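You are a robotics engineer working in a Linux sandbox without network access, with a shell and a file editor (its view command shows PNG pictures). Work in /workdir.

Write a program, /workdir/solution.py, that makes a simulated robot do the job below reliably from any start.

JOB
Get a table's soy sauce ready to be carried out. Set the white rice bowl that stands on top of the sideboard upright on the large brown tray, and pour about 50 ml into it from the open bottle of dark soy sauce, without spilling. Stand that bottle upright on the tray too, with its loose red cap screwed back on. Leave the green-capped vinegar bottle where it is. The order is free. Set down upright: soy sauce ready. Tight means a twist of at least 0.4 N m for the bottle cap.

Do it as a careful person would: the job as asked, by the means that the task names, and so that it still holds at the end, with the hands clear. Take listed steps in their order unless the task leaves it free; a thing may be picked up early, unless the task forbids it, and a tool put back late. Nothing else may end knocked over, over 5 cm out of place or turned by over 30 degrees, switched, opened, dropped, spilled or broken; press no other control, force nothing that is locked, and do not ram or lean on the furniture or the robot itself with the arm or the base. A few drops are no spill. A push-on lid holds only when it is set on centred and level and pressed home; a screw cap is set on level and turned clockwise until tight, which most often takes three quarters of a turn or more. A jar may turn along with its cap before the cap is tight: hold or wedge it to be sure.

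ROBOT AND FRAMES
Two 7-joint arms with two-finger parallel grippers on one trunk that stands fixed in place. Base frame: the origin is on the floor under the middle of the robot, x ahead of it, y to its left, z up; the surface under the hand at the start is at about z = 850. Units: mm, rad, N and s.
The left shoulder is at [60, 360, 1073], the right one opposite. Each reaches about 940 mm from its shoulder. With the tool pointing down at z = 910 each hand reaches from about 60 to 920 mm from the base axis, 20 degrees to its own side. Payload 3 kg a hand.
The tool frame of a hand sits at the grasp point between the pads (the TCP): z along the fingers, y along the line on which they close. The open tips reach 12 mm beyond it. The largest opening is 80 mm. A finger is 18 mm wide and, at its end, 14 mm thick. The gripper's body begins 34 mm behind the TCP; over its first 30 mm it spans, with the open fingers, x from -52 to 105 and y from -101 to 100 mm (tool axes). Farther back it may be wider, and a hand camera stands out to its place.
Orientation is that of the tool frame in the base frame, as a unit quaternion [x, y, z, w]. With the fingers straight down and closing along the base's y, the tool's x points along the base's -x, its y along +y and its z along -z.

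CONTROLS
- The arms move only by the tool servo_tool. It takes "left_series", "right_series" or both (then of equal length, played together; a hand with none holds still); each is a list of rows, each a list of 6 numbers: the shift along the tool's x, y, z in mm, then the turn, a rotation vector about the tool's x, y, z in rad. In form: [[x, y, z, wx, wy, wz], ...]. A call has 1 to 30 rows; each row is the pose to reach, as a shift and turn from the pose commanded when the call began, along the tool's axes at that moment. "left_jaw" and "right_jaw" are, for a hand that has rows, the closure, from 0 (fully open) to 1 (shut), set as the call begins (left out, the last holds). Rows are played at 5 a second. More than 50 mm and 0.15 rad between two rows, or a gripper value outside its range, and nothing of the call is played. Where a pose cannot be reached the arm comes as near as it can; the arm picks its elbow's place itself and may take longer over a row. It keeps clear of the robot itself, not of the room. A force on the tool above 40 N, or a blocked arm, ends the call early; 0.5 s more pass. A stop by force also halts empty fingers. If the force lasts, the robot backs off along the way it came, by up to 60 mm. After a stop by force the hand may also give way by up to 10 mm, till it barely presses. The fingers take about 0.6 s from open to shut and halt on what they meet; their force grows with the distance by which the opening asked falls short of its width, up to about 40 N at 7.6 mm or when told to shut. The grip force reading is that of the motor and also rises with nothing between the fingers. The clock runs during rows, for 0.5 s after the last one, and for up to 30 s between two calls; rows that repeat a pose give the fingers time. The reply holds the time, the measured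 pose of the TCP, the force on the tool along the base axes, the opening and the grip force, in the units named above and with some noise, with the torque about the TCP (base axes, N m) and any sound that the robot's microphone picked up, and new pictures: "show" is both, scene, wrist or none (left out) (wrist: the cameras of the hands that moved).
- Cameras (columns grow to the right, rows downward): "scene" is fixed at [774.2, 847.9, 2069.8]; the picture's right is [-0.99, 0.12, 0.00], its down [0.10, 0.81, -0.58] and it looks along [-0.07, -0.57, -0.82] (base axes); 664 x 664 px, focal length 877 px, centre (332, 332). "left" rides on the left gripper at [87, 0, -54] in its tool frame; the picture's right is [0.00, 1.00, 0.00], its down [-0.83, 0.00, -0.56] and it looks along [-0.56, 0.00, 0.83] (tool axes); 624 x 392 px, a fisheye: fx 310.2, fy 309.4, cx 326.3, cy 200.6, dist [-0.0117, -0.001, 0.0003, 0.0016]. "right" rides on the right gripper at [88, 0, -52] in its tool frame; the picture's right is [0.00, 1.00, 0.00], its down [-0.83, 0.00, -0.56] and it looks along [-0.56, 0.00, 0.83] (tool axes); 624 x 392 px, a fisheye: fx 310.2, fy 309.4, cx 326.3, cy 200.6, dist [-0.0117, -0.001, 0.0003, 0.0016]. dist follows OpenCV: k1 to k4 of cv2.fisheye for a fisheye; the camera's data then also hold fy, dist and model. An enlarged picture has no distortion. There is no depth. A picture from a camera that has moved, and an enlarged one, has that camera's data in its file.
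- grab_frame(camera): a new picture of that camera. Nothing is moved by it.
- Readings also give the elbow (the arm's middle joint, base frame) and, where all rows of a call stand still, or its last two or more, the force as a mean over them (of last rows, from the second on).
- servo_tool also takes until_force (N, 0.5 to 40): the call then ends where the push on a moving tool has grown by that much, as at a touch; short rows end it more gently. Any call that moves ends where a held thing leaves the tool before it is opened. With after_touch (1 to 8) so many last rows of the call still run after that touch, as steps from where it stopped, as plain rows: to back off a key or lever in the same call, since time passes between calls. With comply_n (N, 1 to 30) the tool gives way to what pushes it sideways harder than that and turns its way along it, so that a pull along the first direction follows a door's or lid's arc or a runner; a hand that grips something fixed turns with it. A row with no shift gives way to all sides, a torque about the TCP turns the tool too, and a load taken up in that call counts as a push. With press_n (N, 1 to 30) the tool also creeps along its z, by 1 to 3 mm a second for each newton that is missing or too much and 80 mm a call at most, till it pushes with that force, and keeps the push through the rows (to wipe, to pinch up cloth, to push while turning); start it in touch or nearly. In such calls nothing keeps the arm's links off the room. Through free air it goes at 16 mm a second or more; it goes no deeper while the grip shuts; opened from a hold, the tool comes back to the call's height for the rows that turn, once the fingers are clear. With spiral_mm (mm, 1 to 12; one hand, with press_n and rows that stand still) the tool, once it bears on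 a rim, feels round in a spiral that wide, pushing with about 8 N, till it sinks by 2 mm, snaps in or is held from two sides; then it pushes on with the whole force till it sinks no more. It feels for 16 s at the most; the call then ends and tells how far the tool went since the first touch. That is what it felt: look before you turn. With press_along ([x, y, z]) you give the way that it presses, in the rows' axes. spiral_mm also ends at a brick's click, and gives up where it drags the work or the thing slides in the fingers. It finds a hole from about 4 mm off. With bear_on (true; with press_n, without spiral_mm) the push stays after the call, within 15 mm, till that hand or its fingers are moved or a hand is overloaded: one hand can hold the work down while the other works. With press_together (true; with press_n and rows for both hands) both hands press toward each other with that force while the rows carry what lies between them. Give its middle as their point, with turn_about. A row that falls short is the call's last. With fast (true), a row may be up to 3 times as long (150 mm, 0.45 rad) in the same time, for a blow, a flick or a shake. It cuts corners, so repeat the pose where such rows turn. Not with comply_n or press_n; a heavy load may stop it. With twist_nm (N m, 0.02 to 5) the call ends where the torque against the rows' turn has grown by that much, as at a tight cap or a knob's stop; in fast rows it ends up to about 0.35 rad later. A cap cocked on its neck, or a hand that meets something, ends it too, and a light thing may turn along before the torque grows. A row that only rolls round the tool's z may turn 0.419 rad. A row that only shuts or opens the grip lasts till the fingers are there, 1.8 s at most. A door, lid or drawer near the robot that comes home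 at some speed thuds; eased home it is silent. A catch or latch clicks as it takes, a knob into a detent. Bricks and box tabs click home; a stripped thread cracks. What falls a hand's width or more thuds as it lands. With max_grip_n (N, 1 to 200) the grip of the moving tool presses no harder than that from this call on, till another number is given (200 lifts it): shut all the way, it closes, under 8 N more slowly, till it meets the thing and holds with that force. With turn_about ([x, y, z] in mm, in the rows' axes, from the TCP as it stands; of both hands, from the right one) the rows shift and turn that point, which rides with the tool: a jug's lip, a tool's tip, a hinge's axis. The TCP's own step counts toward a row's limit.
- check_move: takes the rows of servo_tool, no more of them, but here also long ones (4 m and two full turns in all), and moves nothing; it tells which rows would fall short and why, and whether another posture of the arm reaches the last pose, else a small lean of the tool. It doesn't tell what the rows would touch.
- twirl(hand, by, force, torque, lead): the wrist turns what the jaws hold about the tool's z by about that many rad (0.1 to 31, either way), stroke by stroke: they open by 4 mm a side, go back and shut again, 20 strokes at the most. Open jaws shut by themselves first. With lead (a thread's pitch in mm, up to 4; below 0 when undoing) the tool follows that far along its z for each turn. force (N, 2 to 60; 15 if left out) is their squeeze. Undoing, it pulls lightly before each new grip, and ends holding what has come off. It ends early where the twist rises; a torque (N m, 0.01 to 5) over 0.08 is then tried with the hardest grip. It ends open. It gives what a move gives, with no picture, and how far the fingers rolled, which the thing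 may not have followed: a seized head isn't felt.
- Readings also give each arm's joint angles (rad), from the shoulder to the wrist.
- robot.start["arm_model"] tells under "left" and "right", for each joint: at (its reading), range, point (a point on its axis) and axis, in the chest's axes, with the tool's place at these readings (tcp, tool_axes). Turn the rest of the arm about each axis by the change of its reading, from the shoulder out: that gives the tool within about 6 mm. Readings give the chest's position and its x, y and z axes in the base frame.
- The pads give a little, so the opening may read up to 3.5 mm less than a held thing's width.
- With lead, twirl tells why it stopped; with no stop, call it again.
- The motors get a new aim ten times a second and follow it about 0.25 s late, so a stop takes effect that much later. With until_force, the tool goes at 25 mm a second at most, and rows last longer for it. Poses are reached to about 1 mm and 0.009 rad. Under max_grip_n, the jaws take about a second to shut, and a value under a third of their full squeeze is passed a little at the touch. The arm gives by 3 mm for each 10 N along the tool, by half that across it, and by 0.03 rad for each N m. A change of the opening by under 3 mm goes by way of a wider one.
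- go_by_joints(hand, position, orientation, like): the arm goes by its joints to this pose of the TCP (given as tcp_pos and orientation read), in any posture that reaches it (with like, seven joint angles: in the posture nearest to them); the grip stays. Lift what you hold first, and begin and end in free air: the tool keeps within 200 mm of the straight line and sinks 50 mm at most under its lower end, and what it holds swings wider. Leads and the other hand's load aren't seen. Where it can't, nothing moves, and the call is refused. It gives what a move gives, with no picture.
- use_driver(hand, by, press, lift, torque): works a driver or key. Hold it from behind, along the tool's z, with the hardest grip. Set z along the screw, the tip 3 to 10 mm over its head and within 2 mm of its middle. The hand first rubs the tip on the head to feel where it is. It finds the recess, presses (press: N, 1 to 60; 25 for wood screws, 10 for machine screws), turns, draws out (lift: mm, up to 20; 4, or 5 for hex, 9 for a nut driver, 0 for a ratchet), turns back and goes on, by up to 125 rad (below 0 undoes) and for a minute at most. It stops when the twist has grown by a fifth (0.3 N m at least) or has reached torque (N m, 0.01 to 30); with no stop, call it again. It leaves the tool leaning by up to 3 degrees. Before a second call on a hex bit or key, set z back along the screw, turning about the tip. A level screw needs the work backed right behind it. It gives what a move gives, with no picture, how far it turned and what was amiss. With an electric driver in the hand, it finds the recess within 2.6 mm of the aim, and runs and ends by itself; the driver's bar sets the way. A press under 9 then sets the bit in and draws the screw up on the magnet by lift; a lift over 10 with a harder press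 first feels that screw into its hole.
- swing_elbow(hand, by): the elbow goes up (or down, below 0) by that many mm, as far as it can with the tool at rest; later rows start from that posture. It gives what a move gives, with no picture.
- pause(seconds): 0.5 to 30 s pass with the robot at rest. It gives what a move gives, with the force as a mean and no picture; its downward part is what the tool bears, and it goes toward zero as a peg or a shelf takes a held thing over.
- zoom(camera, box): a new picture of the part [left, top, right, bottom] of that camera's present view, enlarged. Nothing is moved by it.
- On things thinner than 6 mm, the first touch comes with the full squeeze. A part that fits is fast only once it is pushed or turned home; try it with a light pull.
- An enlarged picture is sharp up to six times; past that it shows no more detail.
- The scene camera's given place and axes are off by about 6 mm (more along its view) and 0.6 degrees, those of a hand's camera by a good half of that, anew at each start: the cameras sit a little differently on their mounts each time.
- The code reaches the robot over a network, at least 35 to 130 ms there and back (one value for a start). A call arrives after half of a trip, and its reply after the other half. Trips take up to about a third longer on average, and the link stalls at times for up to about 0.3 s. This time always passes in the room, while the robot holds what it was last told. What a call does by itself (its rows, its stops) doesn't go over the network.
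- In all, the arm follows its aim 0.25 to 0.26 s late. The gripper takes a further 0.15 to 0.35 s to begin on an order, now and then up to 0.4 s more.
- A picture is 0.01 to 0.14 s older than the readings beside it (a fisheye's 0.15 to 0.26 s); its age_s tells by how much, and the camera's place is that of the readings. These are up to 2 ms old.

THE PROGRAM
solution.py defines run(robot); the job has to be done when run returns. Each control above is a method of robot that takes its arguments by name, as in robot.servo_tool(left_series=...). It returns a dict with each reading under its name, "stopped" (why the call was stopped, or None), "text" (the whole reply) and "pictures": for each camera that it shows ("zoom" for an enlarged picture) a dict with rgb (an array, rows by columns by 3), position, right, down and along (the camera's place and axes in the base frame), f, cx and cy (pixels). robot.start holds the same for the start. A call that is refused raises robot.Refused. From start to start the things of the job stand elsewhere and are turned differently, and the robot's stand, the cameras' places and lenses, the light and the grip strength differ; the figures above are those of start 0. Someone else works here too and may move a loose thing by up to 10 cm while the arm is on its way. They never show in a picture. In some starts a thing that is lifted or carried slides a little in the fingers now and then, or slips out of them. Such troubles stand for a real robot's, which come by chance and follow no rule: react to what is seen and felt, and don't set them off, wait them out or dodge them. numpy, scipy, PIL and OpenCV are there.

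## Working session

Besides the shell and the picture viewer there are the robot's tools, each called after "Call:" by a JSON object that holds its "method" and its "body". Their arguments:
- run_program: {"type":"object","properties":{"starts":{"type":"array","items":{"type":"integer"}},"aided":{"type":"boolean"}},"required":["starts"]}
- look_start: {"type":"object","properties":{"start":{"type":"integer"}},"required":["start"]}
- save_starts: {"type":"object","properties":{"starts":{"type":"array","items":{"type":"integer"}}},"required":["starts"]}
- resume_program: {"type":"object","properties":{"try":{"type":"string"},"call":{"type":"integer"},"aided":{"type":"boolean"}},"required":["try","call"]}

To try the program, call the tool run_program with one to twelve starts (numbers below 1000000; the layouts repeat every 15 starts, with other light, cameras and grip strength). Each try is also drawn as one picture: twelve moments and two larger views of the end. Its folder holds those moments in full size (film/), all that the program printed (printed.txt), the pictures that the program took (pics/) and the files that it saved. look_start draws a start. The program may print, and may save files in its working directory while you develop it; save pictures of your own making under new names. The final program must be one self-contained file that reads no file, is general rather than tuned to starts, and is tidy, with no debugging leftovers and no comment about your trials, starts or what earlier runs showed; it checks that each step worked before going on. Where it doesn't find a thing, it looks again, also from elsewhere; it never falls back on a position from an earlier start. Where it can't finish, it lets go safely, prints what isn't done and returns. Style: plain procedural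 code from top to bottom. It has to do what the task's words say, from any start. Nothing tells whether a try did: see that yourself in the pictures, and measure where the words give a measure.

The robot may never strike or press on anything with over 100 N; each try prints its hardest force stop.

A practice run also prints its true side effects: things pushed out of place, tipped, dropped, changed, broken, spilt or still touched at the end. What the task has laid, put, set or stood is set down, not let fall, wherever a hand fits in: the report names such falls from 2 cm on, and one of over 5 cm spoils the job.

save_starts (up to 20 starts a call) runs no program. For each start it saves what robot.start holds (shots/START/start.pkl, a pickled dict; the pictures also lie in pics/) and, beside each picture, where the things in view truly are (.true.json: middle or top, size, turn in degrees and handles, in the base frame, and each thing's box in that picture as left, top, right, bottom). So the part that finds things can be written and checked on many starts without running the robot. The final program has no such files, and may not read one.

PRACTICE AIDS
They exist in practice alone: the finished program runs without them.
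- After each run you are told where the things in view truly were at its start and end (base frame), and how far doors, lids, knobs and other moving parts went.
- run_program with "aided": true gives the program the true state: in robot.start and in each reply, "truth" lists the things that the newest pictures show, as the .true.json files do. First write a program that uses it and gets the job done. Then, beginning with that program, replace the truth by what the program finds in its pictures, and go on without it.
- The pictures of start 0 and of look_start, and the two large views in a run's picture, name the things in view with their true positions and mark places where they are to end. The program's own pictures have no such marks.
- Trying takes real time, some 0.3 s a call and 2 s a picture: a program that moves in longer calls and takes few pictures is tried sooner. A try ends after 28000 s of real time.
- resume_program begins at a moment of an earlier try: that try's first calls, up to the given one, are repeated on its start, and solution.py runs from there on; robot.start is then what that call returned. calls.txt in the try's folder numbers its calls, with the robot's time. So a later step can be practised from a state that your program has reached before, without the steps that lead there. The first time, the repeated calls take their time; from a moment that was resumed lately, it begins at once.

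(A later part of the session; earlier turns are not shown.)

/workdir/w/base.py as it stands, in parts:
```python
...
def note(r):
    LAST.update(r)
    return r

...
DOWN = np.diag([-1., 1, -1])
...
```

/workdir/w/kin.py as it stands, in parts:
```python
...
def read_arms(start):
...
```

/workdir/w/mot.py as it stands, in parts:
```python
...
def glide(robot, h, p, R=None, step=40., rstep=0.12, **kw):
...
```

Call:
{"method": "save_starts", "body": {"starts": [40,41,42,43,44,45,46,47,48,49,50,51,52,53,54,55,56,57,58,59]}}

```text
shots/40: start.pkl, pics/000_scene.true.json, pics/000_right.true.json, pics/000_left.true.json
shots/41: start.pkl, pics/000_scene.true.json, pics/000_right.true.json, pics/000_left.true.json
shots/42: start.pkl, pics/000_scene.true.json, pics/000_right.true.json, pics/000_left.true.json
shots/43: start.pkl, pics/000_scene.true.json, pics/000_right.true.json, pics/000_left.true.json
shots/44: start.pkl, pics/000_scene.true.json, pics/000_right.true.json, pics/000_left.true.json
shots/45: start.pkl, pics/000_scene.true.json, pics/000_right.true.json, pics/000_left.true.json
shots/46: start.pkl, pics/000_scene.true.json, pics/000_right.true.json, pics/000_left.true.json
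shots/47: start.pkl, pics/000_scene.true.json, pics/000_right.true.json, pics/000_left.true.json
shots/48: start.pkl, pics/000_scene.true.json, pics/000_right.true.json, pics/000_left.true.json
shots/49: start.pkl, pics/000_scene.true.json, pics/000_right.true.json, pics/000_left.true.json
shots/50: start.pkl, pics/000_scene.true.json, pics/000_right.true.json, pics/000_left.true.json
shots/51: start.pkl, pics/000_scene.true.json, pics/000_right.true.json, pics/000_left.true.json
shots/52: start.pkl, pics/000_scene.true.json, pics/000_right.true.json, pics/000_left.true.json
shots/53: start.pkl, pics/000_scene.true.json, pics/000_right.true.json, pics/000_left.true.json
shots/54: start.pkl, pics/000_scene.true.json, pics/000_right.true.json, pics/000_left.true.json
shots/55: start.pkl, pics/000_scene.true.json, pics/000_right.true.json, pics/000_left.true.json
shots/56: start.pkl, pics/000_scene.true.json, pics/000_right.true.json, pics/000_left.true.json
shots/57: start.pkl, pics/000_scene.true.json, pics/000_right.true.json, pics/000_left.true.json
shots/58: start.pkl, pics/000_scene.true.json, pics/000_right.true.json, pics/000_left.true.json
shots/59: start.pkl, pics/000_scene.true.json, pics/000_right.true.json, pics/000_left.true.json
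```

```bash
cd /workdir; ls; ls w runs; cat w/base.py; cat w/kin.py; cat w/mot.py
```

```text
pics
runs
shots
solution.py
start0
w
runs:
002_start2
003_start8
004_start2
005_start2
006_start2
007_start2
008_start17
008_start2
009_start2

w:
base.py
e1.py
e2.py
e3.py
e4.py
e5.py
e6.py
e7.py
kin.py
m1.py
mot.py
sheet.py
sheet0.png
sheet1.png
sheet2.png
v.png
import math, pickle, time
import numpy as np
import cv2
from scipy.spatial.transform import Rotation as Rot

LAST = {}

def note(r):
    LAST.update(r)
    return r

def pose(h):
    return np.array(LAST[h + '_tcp_pos'], float), Rot.from_quat(LAST[h + '_orientation']).as_matrix()

def move(robot, h, p, R, step=40., rstep=0.12, **kw):
    p0, R0 = pose(h)
    d = R0.T @ (np.array(p, float) - p0)
    w = Rot.from_matrix(R0.T @ R).as_rotvec()
    n = int(max(1, math.ceil(np.linalg.norm(d) / step), math.ceil(np.linalg.norm(w) / rstep)))
    if n > 28:
        move(robot, h, p0 + R0 @ d / 2, R0 @ Rot.from_rotvec(w / 2).as_matrix(), step, rstep)
        return move(robot, h, p, R, step, rstep, **kw)
    rows = [list(map(float, np.r_[d, w] * (i + 1) / n)) for i in range(n)]
    return note(robot.servo_tool(**{h + '_series': rows}, **kw))

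def frame(az, pitch, roll=0.):
    """tool z at azimuth az, pitch below horizontal; camera up for roll 0"""
    z = np.array([math.cos(az) * math.cos(pitch), math.sin(az) * math.cos(pitch), -math.sin(pitch)])
    x = np.array([math.cos(az) * math.sin(pitch), math.sin(az) * math.sin(pitch), math.cos(pitch)])
    R = np.c_[x, np.cross(z, x), z]
    return R @ Rot.from_rotvec([0, 0, roll]).as_matrix()

DOWN = np.diag([-1., 1, -1])
SAVED = {}
def keep(name, r):
    SAVED[name] = r
    pickle.dump(SAVED, open('saved.pkl', 'wb'))

def proj(c, P):
    q = np.array([c['right'], c['down'], c['along']]) @ (np.array(P, float) - c['position'])
    if c.get('model') == 'fisheye':
        r = math.hypot(q[0], q[1]); t = math.atan2(r, q[2]); k = c['dist']
        td = t * (1 + k[0] * t**2 + k[1] * t**4 + k[2] * t**6 + k[3] * t**8)
        return c['cx'] + c['f'] * td * q[0] / r, c['cy'] + c['fy'] * td * q[1] / r
    return c['cx'] + c['f'] * q[0] / q[2], c['cy'] + c['f'] * q[1] / q[2]

def quat(R): return [float(v) for v in Rot.from_matrix(R).as_quat()]
def zoom_at(robot, cam, c, P, half):
    u, v = proj(c, P); H, W = c['rgb'].shape[:2]
    return robot.zoom(camera=cam, box=[int(max(0,u - half)), int(max(0,v - half)), int(min(W,u + half)), int(min(H,v + half))])
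def rz(a): return Rot.from_euler('z', a).as_matrix()
def truth(r, name):
    return [t for t in r['truth'] if t['name'] == name]

ARM = {}

def read_arms(start):
    axes, origin = np.array(start['chest axes'], float).T, np.array(start['chest position'], float)
    for hand in ('left', 'right'):
        m = start['arm_model'][hand]
        axis = np.array(m['axis']) @ axes.T
        axis /= np.linalg.norm(axis, axis=1)[:, None]
        cross = np.array([[[0, -z, y], [z, 0, -x], [-y, x, 0]] for x, y, z in axis])
        ARM[hand] = dict(at=np.array(m['at']), low=np.array(m['range'])[:, 0], high=np.array(m['range'])[:, 1],
                         point=np.array(m['point']) @ axes.T + origin, axis=axis, cross=cross, cross2=cross @ cross,
                         tcp=axes @ m['tcp'] + origin, tool=axes @ np.array(m['tool_axes']).T)

def forward(hand, q):
    a = ARM[hand]
    d = (q - a['at'])[:, None, None]
    turns = np.eye(3) + np.sin(d) * a['cross'] + (1 - np.cos(d)) * a['cross2']
    R, t, points, axes = np.eye(3), np.zeros(3), [], []
    for turn, point, axis in zip(turns, a['point'], a['axis']):
        points.append(R @ point + t)
        axes.append(R @ axis)
        R = R @ turn
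        t = points[-1] - R @ point
    return R @ a['tcp'] + t, R @ a['tool'], np.array(points), np.array(axes)

def inverse(hand, p, R, q, margin=0.1):
    a = ARM[hand]
    low, high = a['low'] + margin, a['high'] - margin
    q = np.clip(np.array(q, float), low, high)
    for i in range(60):
        p1, R1, points, axes = forward(hand, q)
        error = np.r_[(p - p1) / 300, Rot.from_matrix(R @ R1.T).as_rotvec()]
        if np.linalg.norm(error) < 1e-3:
            return q
        J = np.vstack([np.cross(axes, p1 - points).T / 300, axes.T])
        step = J.T @ np.linalg.solve(J @ J.T + 1e-3 * np.eye(6), error)
        stuck = ((q <= low) & (step < 0)) | ((q >= high) & (step > 0))
        if stuck.any():
            J[:, stuck] = 0
            step = J.T @ np.linalg.solve(J @ J.T + 1e-3 * np.eye(6), error)
        q = np.clip(q + step * min(1, 0.4 / np.abs(step).max()), low, high)
    return None

UP = np.array([0., 0, 1])
def play(robot, h, poses, **kw):
    """poses: list of (p, R) in the base frame"""
    p0, R0 = pose(h)
    rows = [[float(v) for v in np.r_[R0.T @ (p - p0), Rot.from_matrix(R0.T @ R).as_rotvec()]] for p, R in poses]
    return note(robot.servo_tool(**{h + '_series': rows}, **kw))

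def glide(robot, h, p, R=None, step=40., rstep=0.12, **kw):
    p0, R0 = pose(h); p = np.array(p, float)
    R = R0 if R is None else R
    w = Rot.from_matrix(R0.T @ R).as_rotvec()
    n = int(max(1, math.ceil(1.57 * max(np.linalg.norm(p - p0) / step, np.linalg.norm(w) / rstep))))
    if n > 30:
        glide(robot, h, (p0 + p) / 2, R0 @ Rot.from_rotvec(w / 2).as_matrix(), step, rstep)
        return glide(robot, h, p, R, step, rstep, **kw)
    s = (1 - np.cos(np.arange(1, n + 1) / n * math.pi)) / 2
    return play(robot, h, [(p0 + (p - p0) * k, R0 @ Rot.from_rotvec(w * k).as_matrix()) for k in s], **kw)

def jaw(robot, h, width, **kw):
    return note(robot.servo_tool(**{h + '_series': [[0.] * 6], h + '_jaw': float(np.clip(1 - width / 80, 0, 1))}, **kw))

def creep(robot, h, d, force, step=1., **kw):
    p0, R0 = pose(h); d = np.array(d, float)
    n = int(math.ceil(np.linalg.norm(d) / step))
    return play(robot, h, [(p0 + d * (i + 1) / n, R0) for i in range(n)], until_force=force, **kw)

def brief(tag, r, h):
    print(tag, 't', r['t'], r['stopped'], r[h + '_tcp_pos'], 'F', r[h + '_contact_force'], r.get(h + '_mean force'), 'M', r[h + '_moment'], 'w', r[h + '_width'], r[h + '_grasp_force'], 'q', r[h + '_joint angles'],
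          [l for l in r['text'].split('\n') if not l.startswith(('left', 'right', 'chest', 't:'))])
```

```bash
cd /workdir; cat w/e4.py; cat w/e6.py; cat w/e7.py; cat w/m1.py; cat w/sheet.py
```

```text
def show(r, *names):
    for t in r.get('truth', []):
        if t['name'] in names: print('   ', t)
def run(robot):
    note(robot.start); read_arms(robot.start)
    rad = math.radians
    bowl = np.array([545., -153, 850]); bot = np.array([552., 20, 850]); spot = np.array([690., 420, 854])
    glide(robot, 'right', [500, -450, 1220], DOWN)
    R = Rot.from_euler('x', -rad(11)).as_matrix() @ DOWN
    off = np.array([0, 50.2, 49])
    for k in range(3):
        r = glide(robot, 'left', bowl + off + 150 * UP, R, left_jaw=0.5, show='wrist'); show(r, 'rice bowl')
        r = glide(robot, 'left', bowl + off + 40 * UP, R, show='wrist'); show(r, 'rice bowl')
        b = np.r_[truth(r, 'rice bowl')[0]['centre'][:2], 850]
        if np.linalg.norm(b - bowl) < 3: break
        bowl = b
    brief('down', glide(robot, 'left', bowl + off, R, until_force=5), 'left')
    brief('shut', jaw(robot, 'left', 0, show='wrist'), 'left')
    brief('up', glide(robot, 'left', bowl + off + 170 * UP, R), 'left')
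    r = note(robot.pause(seconds=3)); brief('weigh', r, 'left')
    r = glide(robot, 'left', spot + off + 170 * UP, R, show='wrist'); brief('over', r, 'left'); show(r, 'rice bowl')
    brief('low', glide(robot, 'left', spot + off + 6 * UP, R), 'left')
    brief('touch', creep(robot, 'left', -12 * UP, 3), 'left')
    brief('open', jaw(robot, 'left', 40), 'left')
    r = glide(robot, 'left', spot + off + 200 * UP, R, show='wrist'); show(r, 'rice bowl')
    R = frame(rad(-60), rad(12))
    back = R[:, 2] * [1, 1, 0]; back /= np.linalg.norm(back)
    g = bot + 66 * UP - 2 * back
    q = inverse('left', g - 70 * back + 130 * UP, R, [0.3, 0.4, 0.2, 2.2, 1.4, 1.2, 0.5]); print(q)
    jaw(robot, 'left', 80)
    r = note(robot.go_by_joints(hand='left', position=list(g - 70 * back + 130 * UP), orientation=quat(R), like=list(q))); brief('pre', r, 'left')
    brief('pre2', glide(robot, 'left', g - 70 * back, R, show='wrist'), 'left')
    brief('in', glide(robot, 'left', g, R, until_force=4, show='wrist'), 'left')
    brief('shut', jaw(robot, 'left', 0, show='wrist'), 'left')
    r = glide(robot, 'left', g + 100 * UP, R, step=25, show='wrist'); brief('up', r, 'left'); show(r, 'soy sauce bottle')
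    r = note(robot.pause(seconds=20)); brief('weigh', r, 'left')
    az = rad(-90)
    fw = np.array([math.cos(az), math.sin(az), 0])
    def pour_pose(phi):
        R = frame(az, rad(12) + phi)
        axis = UP * math.cos(phi) + fw * math.sin(phi); side = fw * math.cos(phi) - UP * math.sin(phi)
        H = np.interp(math.degrees(phi), [0, 45, 60, 75, 90], [150, 70, 44, 30, 22])
        lip = spot + (59 + H) * UP - 8 * fw
        return lip - 12 * side - 67 * axis - 2 * side, R
    brief('carry', glide(robot, 'left', *pour_pose(0), step=25, rstep=0.08), 'left')
    # right camera
    Rr = frame(rad(75), rad(45), -math.pi/2)
    pr = spot + 25 * UP - 420 * (Rr @ np.array([-0.562, 0, 0.827])) - Rr @ np.array([87, 0, -53.5])
    print(pr)
    Rr = frame(rad(70), rad(30), 0); pr = np.array([570., 130, 1120])
    q = inverse('right', pr, Rr, [0.6, 0.4, 0.2, 1.5, 1.0, 0.5, 2.0-math.pi]); print(q)
    r = note(robot.go_by_joints(hand='right', position=list(pr), orientation=quat(Rr)))
    r = glide(robot, 'right', pr, Rr, show='both'); brief('watch', r, 'right'); cam = r['pictures']['right']
    r = play(robot, 'left', [pour_pose(rad(a)) for a in np.linspace(2, 74, 28)], show='wrist'); brief('tilt', r, 'left')
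    for a in range(76, 92, 2):
        r = play(robot, 'left', [pour_pose(rad(a - 1))] + [pour_pose(rad(a))] * 3, show='wrist' if a > 64 else 'none')
        r = note(robot.pause(seconds=6)); print(a, r['t'], r['left_mean force'], [l for l in r['text'].split('\n') if not l.startswith(('left', 'right', 'chest', 't:'))])
        if a > 64:
            z = zoom_at(robot, 'right', cam, spot + 50 * UP, 60); keep('z%d' % a, z); show(z, 'rice bowl', 'soy sauce bottle')
def show(r, *names):
    for t in r.get('truth', []):
        if t['name'] in names and t['centre'][0] < 850: print('   ', t['name'], t['centre'], t['yaw'], t['tilt'], t['foot_top_z'])
def b2(tag, r):
    print(tag, 't', r['t'], (r['stopped'] or '')[:150], r['right_tcp_pos'], 'yaw %.1f' % math.degrees(math.atan2(-pose('right')[1][1, 0], -pose('right')[1][0, 0])), 'F', r['right_contact_force'], 'M', r['right_moment'], 'LM', r['left_moment'], 'w', r['right_width'],
          [l for l in r['text'].split('\n') if not l.startswith(('left', 'right', 'chest', 't:', 'stopped'))])
def run(robot):
    t0 = time.time()
    note(robot.start); read_arms(robot.start)
    rad = math.radians
    st = np.array([552., 20, 850])
    az = rad(-65)
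    R = frame(az, rad(3)); back = np.array([math.cos(az), math.sin(az), 0])
    g = st + 60 * UP - 4 * back
    q = inverse('left', g - 70 * back + 130 * UP, R, [0.3, 0.4, 0.2, 2.2, 1.4, 1.2, 0.5])
    r = note(robot.go_by_joints(hand='left', position=list(g - 70 * back + 130 * UP), orientation=quat(R), like=list(q))); brief('pre', r, 'left')
    r = glide(robot, 'left', g - 60 * back + 12 * UP, R, show='wrist'); brief('pre2', r, 'left'); show(r, 'soy sauce bottle')
    assert np.linalg.norm(np.array(truth(r, 'soy sauce bottle')[0]['centre'][:2]) - st[:2]) < 3
    brief('in', glide(robot, 'left', g, R, until_force=4), 'left')
    glide(robot, 'left', g, R)
    r = jaw(robot, 'left', 0, show='wrist'); brief('shut', r, 'left'); show(r, 'soy sauce bottle')
    st[:2] = truth(r, 'soy sauce bottle')[0]['centre'][:2]
    cap = np.array([778., -110, 866])
    Rr = rz(rad(10)) @ DOWN
    r = glide(robot, 'right', cap + 250 * UP, Rr, right_jaw=0.35)
    r = glide(robot, 'right', cap + 40 * UP, Rr, show='wrist'); show(r, 'bottle cap')
    c = [t for t in truth(r, 'bottle cap') if t['centre'][2] < 900][0]['centre']; cap[:2] = c[:2]
    r = glide(robot, 'right', cap, Rr, until_force=4); r = glide(robot, 'right', cap, Rr); brief('capdown', r, 'right')
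    r = jaw(robot, 'right', 0); brief('capshut', r, 'right')
    r = glide(robot, 'right', cap + 220 * UP, Rr)
    Rr = rz(rad(115 + 30)) @ DOWN
    r = glide(robot, 'right', st + 220 * UP, Rr); b2('over', r)
    r = glide(robot, 'right', st + 156 * UP, Rr, until_force=4)
    r = glide(robot, 'right', st + 156 * UP, Rr, show='both'); b2('over', r); show(r, 'bottle cap', 'soy sauce bottle')
    print(time.time() - t0)
    r = creep(robot, 'right', -25 * UP, 4, show='wrist'); b2('touch', r); show(r, 'bottle cap', 'soy sauce bottle')
    for k in range(8):
        rows = [[0, 0, 0, 0, 0, rad(10) * (i + 1)] for i in range(6)]
        r = note(robot.servo_tool(right_series=rows, press_n=6, twist_nm=0.55, show='wrist')); b2('turn', r); show(r, 'bottle cap', 'soy sauce bottle')
        if r['stopped']: break
        r = jaw(robot, 'right', 40); b2('open', r)
        r = glide(robot, 'right', pose('right')[0], Rr, rstep=0.3, show='wrist'); b2('back', r); show(r, 'bottle cap')
        r = jaw(robot, 'right', 0); b2('shut', r)
    r = note(robot.pause(seconds=1)); b2('end', r)
    print(time.time() - t0)
def show(r, *names):
    for t in r.get('truth', []):
        if t['name'] in names and t['centre'][0] < 850: print('   ', t['name'], t['centre'], t['yaw'], t['tilt'], t['foot_top_z'])
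def b2(tag, r):
    print(tag, 't', r['t'], (r['stopped'] or '')[:150], r['right_tcp_pos'], 'yaw %.1f' % math.degrees(math.atan2(-pose('right')[1][1, 0], -pose('right')[1][0, 0])), 'F', r['right_contact_force'], 'M', r['right_moment'], 'LM', r['left_moment'], 'w', r['right_width'],
          [l for l in r['text'].split('\n') if not l.startswith(('left', 'right', 'chest', 't:', 'stopped'))])

def run(robot):
    t0 = time.time()
    rad = math.radians
    note(robot.pause(seconds=0.5))
    R0 = rz(rad(145)) @ DOWN; R1 = rz(rad(85)) @ DOWN
    for k in range(12):
        r = note(robot.servo_tool(right_series=[[0, 0, 0, 0, 0, rad(2)]] * 2, show='wrist' if k % 4 == 3 else 'none')); b2('step', r); show(r, 'bottle cap', 'soy sauce bottle')
    st = np.array([551.3, 20, 850])
    for k in range(8):
        r = jaw(robot, 'right', 40)
        r = glide(robot, 'right', st + 137 * UP, R1, rstep=0.3)
        r = jaw(robot, 'right', 0)
        r = glide(robot, 'right', st + 138.5 * UP, R0, rstep=0.3); b2('undo', r)
    r = glide(robot, 'right', st + 160 * UP, R0, until_force=6, show='wrist'); b2('off', r); show(r, 'bottle cap', 'soy sauce bottle')
    if r['stopped']: return
    for off in (1, 2, 3, 4.5):
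        p = st + 156 * UP + off * np.array([math.cos(rad(-65)), math.sin(rad(-65)), 0])
        glide(robot, 'right', p, R0); r = glide(robot, 'right', p, R0); b2('hover %s' % off, r)
        r = creep(robot, 'right', -20 * UP, 5, show='wrist'); b2('touch', r); show(r, 'bottle cap', 'soy sauce bottle')
        glide(robot, 'right', pose('right')[0] * [1, 1, 0] + 1006 * UP, R0)
    print(time.time() - t0)
import pickle,numpy as np,cv2,sys
sys.path.insert(0,'w'); from sheet import sheet
from scipy.optimize import least_squares
from scipy.ndimage import map_coordinates
exec(open('w/base.py').read())
np.set_printoptions(precision=2,suppress=True,linewidth=200)
S=pickle.load(open('runs/007_start2/saved.pkl','rb')); S6=pickle.load(open('runs/006_start2/saved.pkl','rb'))
def P(c,X):
    q=(X-c['position'])@np.array([c['right'],c['down'],c['along']]).T
    return np.c_[c['cx']+c['f']*q[:,0]/q[:,2],c['cy']+c['f']*q[:,1]/q[:,2]]
def circ(x,y,z,r,a): return np.c_[x+r*np.cos(a),y+r*np.sin(a),np.full(len(a),z)]
def edges(c,x,y,z,r,a,sign,w):
    g=c['rgb'].astype(float).mean(2); s=np.arange(-w,w,0.05); out=[]
    for ai in a:
        uv=P(c,np.c_[x+(r+s)*np.cos(ai),y+(r+s)*np.sin(ai),np.full(len(s),z)])
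        v=map_coordinates(cv2.GaussianBlur(g,(0,0),1.0),[uv[:,1],uv[:,0]],order=1); d=np.gradient(v)*sign
        out.append(uv[np.argmax(d)])
    return np.array(out)
def back(c,uv,z):
    d=np.c_[(uv[:,0]-c['cx'])/c['f'],(uv[:,1]-c['cy'])/c['f'],np.ones(len(uv))]@np.array([c['right'],c['down'],c['along']])
    return c['position']+d*((z-c['position'][2])/d[:,2])[:,None]
ims=[]
for name,r in [('final',S['pool'])]+[(k,S6[k]) for k in ('z84','z86','z88','z90')]:
    c=r['pictures']['zoom']
    az=math.atan2(424-c['position'][1],689-c['position'][0])
    a=az+np.radians(np.r_[-115:-35:3,35:115:3])
    E=edges(c,689,424,912.5,53.5,a,-1,7)
    f=least_squares(lambda p:np.hypot(*(back(c,E,p[2])[:,:2]-p[:2]).T)-53.5,[689,424,912],loss='soft_l1',f_scale=.2)
    x,y,z=f.x
    a=az+np.radians(np.r_[-80:80:3])
    g=[37,z-37]
    if name=='z84': g=[30,z-46]
    if name=='z86': g=[33,z-43]
    for w in (7,3):
        E2=edges(c,x,y,g[1],g[0],a,1,w)
        f2=least_squares(lambda p:np.hypot(*(back(c,E2,p[1])[:,:2]-[x,y]).T)-p[0],g,loss='soft_l1',f_scale=.2); g=f2.x
    print(name,'rim',f.x,np.median(abs(f.fun)),'pool r %.2f below rim %.2f'%(g[0],z-g[1]),np.median(abs(f2.fun)))
    im=c['rgb'].copy()
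    for u,v in np.r_[E,E2]: cv2.circle(im,(int(u),int(v)),1,(255,255,0),-1)
    ims.append(im)
c=S['overs']['pictures']['zoom']; u,v=proj(c,[575,-21,915]); ims.append(cv2.resize(c['rgb'][int(v-160):int(v+150),int(u-155):int(u+155)],None,fx=2,fy=2)); print(c['position'],c['f'])
sheet(ims,'w/v.png',3,1.3)
import sys, numpy as np
from PIL import Image, ImageDraw
def sheet(ims, out, cols=3, gain=1.0, labels=None, scale=1.0):
    ims=[np.array(Image.open(i).convert('RGB')) if isinstance(i,str) else i for i in ims]
    ims=[np.array(Image.fromarray(np.clip(255*(i/255.)**(1/gain),0,255).astype(np.uint8)).resize((int(i.shape[1]*scale),int(i.shape[0]*scale)),Image.LANCZOS)) for i in ims]
    rows=[ims[i:i+cols] for i in range(0,len(ims),cols)]
    W=max(sum(i.shape[1] for i in r) for r in rows); H=sum(max(i.shape[0] for i in r) for r in rows)
    S=Image.new('RGB',(W,H)); d=ImageDraw.Draw(S); y=0; k=0
    for r in rows:
        x=0
        for i in r:
            S.paste(Image.fromarray(i if i.ndim==3 else np.dstack([i]*3)),(x,y))
            if labels: d.text((x+3,y+3),str(labels[k]),fill=(255,255,0))
            x+=i.shape[1]; k+=1
        y+=max(i.shape[0] for i in r)
    S.save(out)
if __name__=='__main__':
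    sheet(sys.argv[5:],sys.argv[1],int(sys.argv[2]),float(sys.argv[3]),[a.split('/')[-1] for a in sys.argv[5:]],float(sys.argv[4]))
```

View /workdir/start0/pics/000_scene.png

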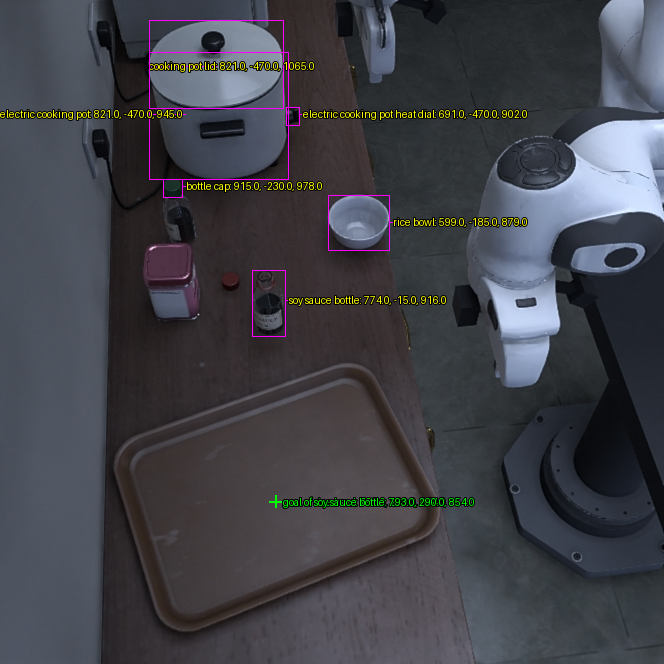

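```bash
cd /workdir; cat > w/lay.py <<'EOF'
import json,glob,pickle,numpy as np
def lay(s):
    out={}
    for k in range(s%15,60,15):
        for f in glob.glob(f'shots/{k}/pics/*.true.json'):
            d=json.load(open(f))
            d=d if isinstance(d,list) else d.get('things',d)
            for t in d:
                n=t['name']
                if 'centre' not in t: continue
                if n=='bottle cap': n='red cap' if t['centre'][2]<900 else 'green cap'
                out.setdefault(n,{})[k]=t
    return out
if __name__=='__main__':
    for s in range(15):
        o=lay(s)
        print(s,' | '.join(f"{n}: "+' '.join(sorted(set('%d,%d'%tuple(t['centre'][:2])+(',y%d'%t['yaw'] if n in('tray','canteen tray','tea tin') else '') for t in o[n].values()))) for n in ('rice bowl','soy sauce bottle','red cap','vinegar bottle','tea tin','tray','canteen tray','electric cooking pot') if n in o))
    print(set(n for s in range(15) for n in lay(s)))
EOF
python3 w/lay.py; cat shots/0/pics/*scene.true.json | head -c 1500; ls shots/0 shots/0/pics
```

```text
0 rice bowl: 599,-185 | soy sauce bottle: 774,-15 | red cap: 835,-110 | vinegar bottle: 915,-230 | tea tin: 928,-80,y-95 | canteen tray: 793,290,y15 | electric cooking pot: 821,-470
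1 rice bowl: 579,-394 | soy sauce bottle: 734,-139 | red cap: 656,-160 | vinegar bottle: 736,-280 | tea tin: 878,-130,y-95 | canteen tray: 702,242,y95 | electric cooking pot: 771,-520
2 rice bowl: 545,-153 | soy sauce bottle: 552,20 | red cap: 778,-110 | vinegar bottle: 858,-230 | tea tin: 878,-80,y-95 | canteen tray: 712,381,y78 712,381,y79 | electric cooking pot: 771,-470
3 rice bowl: 673,-221 | soy sauce bottle: 646,10 | red cap: 813,-110 | vinegar bottle: 893,-230 | canteen tray: 766,232,y1 | electric cooking pot: 821,-470
4 rice bowl: 627,-227 | soy sauce bottle: 820,-19 | red cap: 733,-110 | vinegar bottle: 813,-230 | canteen tray: 745,370,y-146 | electric cooking pot: 821,-470
5 rice bowl: 526,-68 | soy sauce bottle: 751,147 | red cap: 670,-23 | vinegar bottle: 750,-143 | tea tin: 828,-30,y-95 | canteen tray: 665,437,y-81 | electric cooking pot: 721,-420
6 rice bowl: 519,-293 | soy sauce bottle: 601,-60 | red cap: 638,-160 | vinegar bottle: 718,-280 | tea tin: 828,-130,y-95 | canteen tray: 716,347,y100 | electric cooking pot: 721,-520
7 rice bowl: 546,-191 | soy sauce bottle: 702,-36 | red cap: 670,-129 | vinegar bottle: 750,-249 | tea tin: 828,-130,y-95 | canteen tray: 692,358,y112 | electric cooking pot: 721,-520
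8 rice bowl: 743,-74 | soy sauce bottle: 593,-117 | red cap: 770,-160 | vinegar bottle: 850,-280 | canteen tray: 744,350,y75 744,350,y76 | electric cooking pot: 821,-470
9 rice bowl: 776,-176 | soy sauce bottle: 689,-31 | red cap: 794,-60 | vinegar bottle: 874,-180 | tea tin: 878,-30,y-95 | canteen tray: 763,246,y-176 | electric cooking pot: 771,-420
10 rice bowl: 507,-152 | soy sauce bottle: 490,28 | red cap: 670,-81 | vinegar bottle: 750,-201 | tea tin: 828,-80,y-95 | canteen tray: 708,389,y104 | electric cooking pot: 721,-470
11 rice bowl: 546,-241 | soy sauce bottle: 545,120 | red cap: 796,-110 | vinegar bottle: 876,-230 | tea tin: 878,-80,y-95 | canteen tray: 815,333,y-94 | electric cooking pot: 771,-470
12 rice bowl: 666,-242 | soy sauce bottle: 645,-85 | red cap: 720,-112 | vinegar bottle: 800,-232 | tea tin: 878,-130,y-95 | canteen tray: 668,331,y10 | electric cooking pot: 771,-520
13 rice bowl: 546,-256 | soy sauce bottle: 767,-88 | red cap: 685,-110 | vinegar bottle: 765,-230 | tea tin: 878,-80,y-95 | canteen tray: 738,316,y148 | electric cooking pot: 771,-470
14 rice bowl: 682,-231 | soy sauce bottle: 532,126 | red cap: 749,-110 | vinegar bottle: 829,-230 | tea tin: 878,-80,y-95 | canteen tray: 757,260,y-90 | electric cooking pot: 771,-470
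{'electric cooking pot cord', 'cooking pot lid', 'green cap', 'electric cooking pot heat dial', 'soy sauce bottle', 'electric cooking pot', 'electric cooking pot plug', 'rice bowl', 'vinegar bottle', 'tea tin', 'canteen tray', 'lid', 'red cap'}
{"time_s": 0.0, "things": [{"name": "rice bowl", "centre": [599.0, -185.0, 879.0], "size": [107.0, 107.0, 59.0], "yaw": 113.0, "tilt": 0, "foot_top_z": [850.0, 909.0], "box": [328, 195, 389, 250]}, {"name": "tray", "top": [793.0, 290.0, 854.0], "size": [370.0, 260.0], "yaw": 15.0}, {"name": "soy sauce bottle", "centre": [774.0, -15.0, 916.0], "size": [50.0, 50.0, 133.0], "yaw": 146.0, "tilt": 0, "foot_top_z": [850.0, 983.0], "box": [252, 270, 285, 336]}, {"name": "cooking pot lid", "centre": [821.0, -470.0, 1065.0], "size": [240.0, 236.0, 63.0], "yaw": -90.0, "tilt": 0, "foot_top_z": [1033.0, 1096.0], "handles": [[821.0, -470.0, 1088.0]], "box": [149, 20, 283, 108]}, {"name": "electric cooking pot heat dial", "centre": [691.0, -470.0, 902.0], "handles": [[692.0, -470.0, 902.0]], "moves": "turns", "axis": [-1.0, 0.0, 0.0], "pivot": [701.0, -470.0, 902.0], "now": 210.0, "shut_open": [210.0, 0.0], "box": [286, 107, 299, 125]}, {"name": "bottle cap", "centre": [915.0, -230.0, 978.0], "size": [30.0, 30.0, 16.0], "yaw": 90.0, "tilt": 0, "foot_top_z": [970.0, 986.0], "box": [163, 179, 182, 197]}, {"name": "electric cooking pot", "centre": [821.0, -470.0, 945.0], "size": [300.0, 236.0, 190.0], "yaw": -90.0, "tilt": 0, "foot_top_z": [850.0, 1040.0], "handles": [[821.0, -610.0, 1002.0], [821.0, -330.0, 1002.0]], "box": [149, 52, 288, 179]}]}shots/0:
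pics
start.pkl

shots/0/pics:
000_left.json
000_left.png
000_left.true.json
000_right.json
000_right.png
000_right.true.json
000_scene.json
000_scene.png
000_scene.true.json
```

```bash
cd /workdir; python3 w/sheet.py w/v.png 5 1.4 0.55 $(for i in $(seq 0 14); do ls shots/$i/pics/*scene.png; done)
```

```text
(no output)
```

View /workdir/w/v.png

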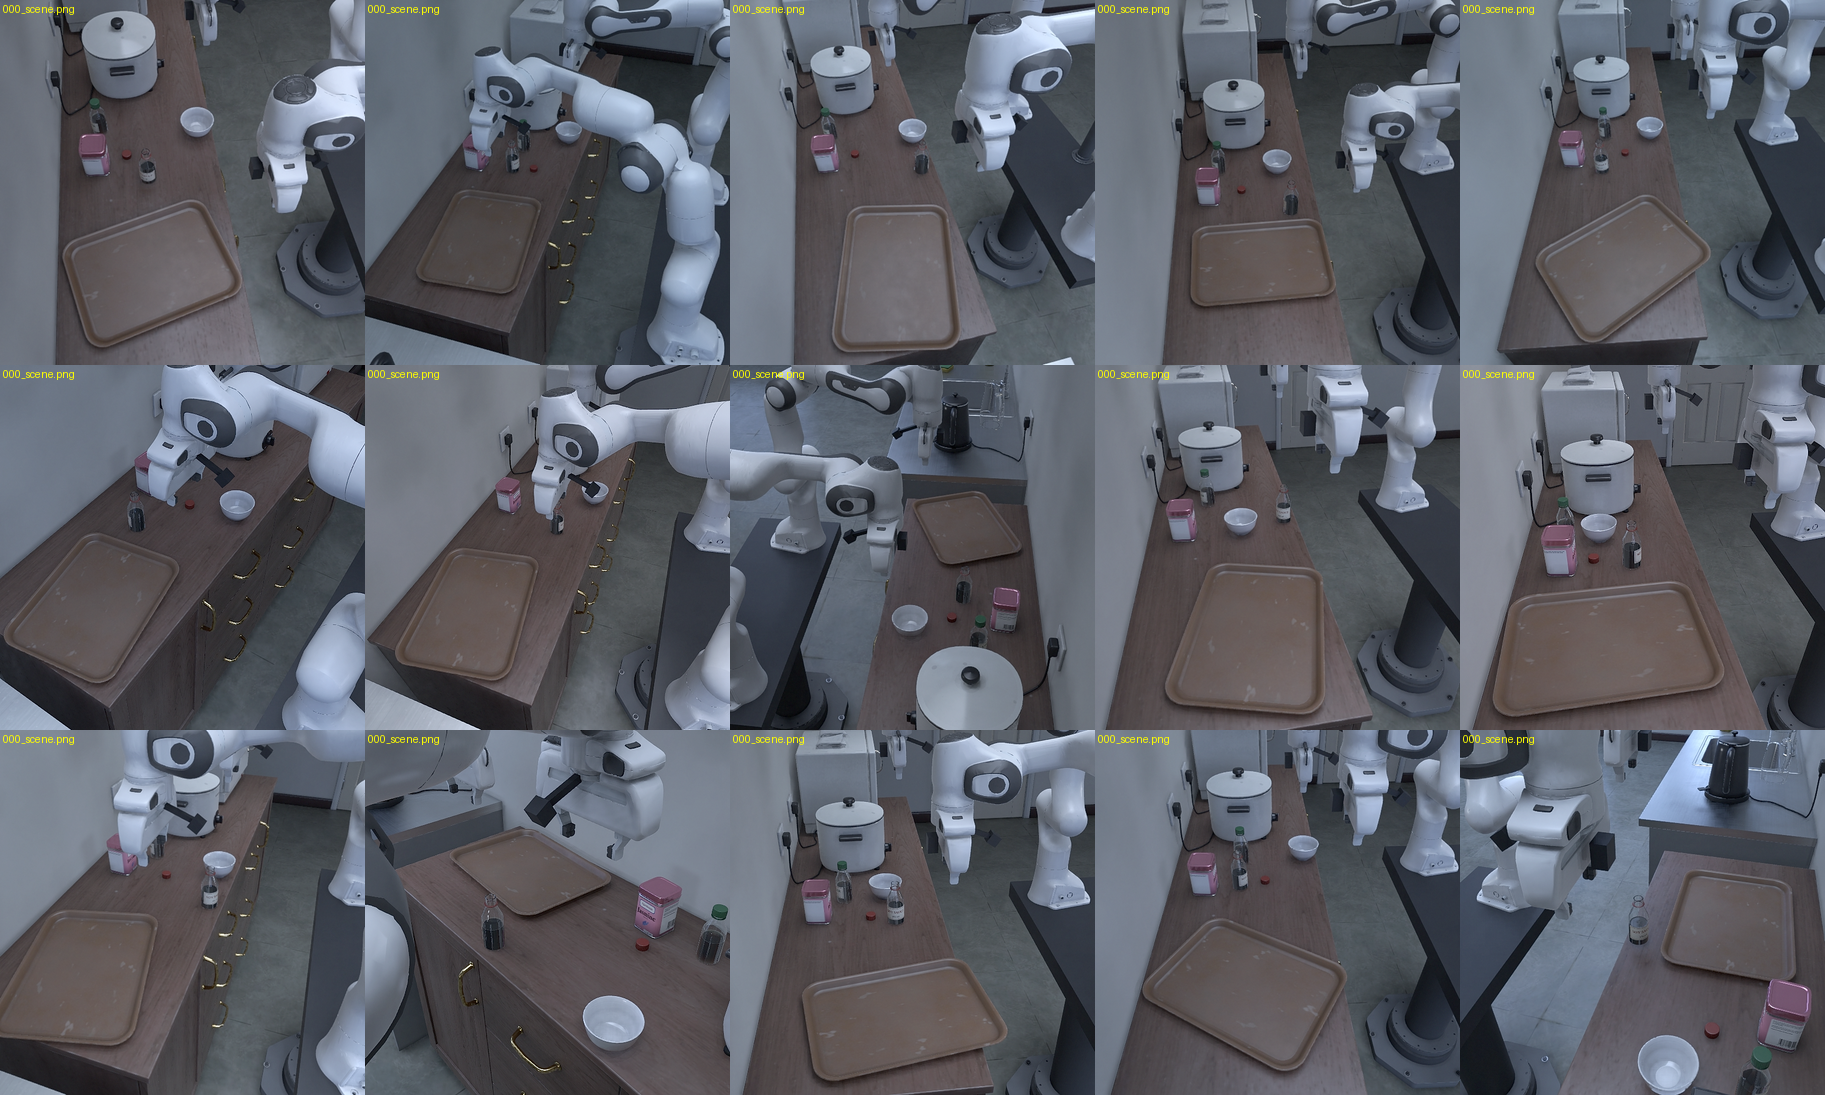

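```bash
cd /workdir; cat > w/e8.py <<'EOF'
def run(robot):
    t0=time.time()
    note(robot.start); read_arms(robot.start)
    out={'start':robot.start}
    for name,h,p in (('R2','right',[500,-420,1270]),('L1','left',[500,330,1270]),('L2','left',[500,60,1270]),('L3','left',[500,420,1270]),('R1','right',[500,-170,1270])):
        r=glide(robot,h,p,DOWN)
        if name=='L3': continue
        z=robot.grab_frame(camera=h); out[name]=z
        c=z['pictures'][h]
        if name in('R1','L1'):
            out[name+'z']=robot.zoom(camera=h,box=[150,0,500,350])
    out['scene']=robot.grab_frame(camera='scene')
    pickle.dump(out,open('saved.pkl','wb'))
    print(time.time()-t0, r['t'])
EOF
cat w/base.py w/kin.py w/mot.py w/e8.py > solution.py
```

```text
(no output)
```

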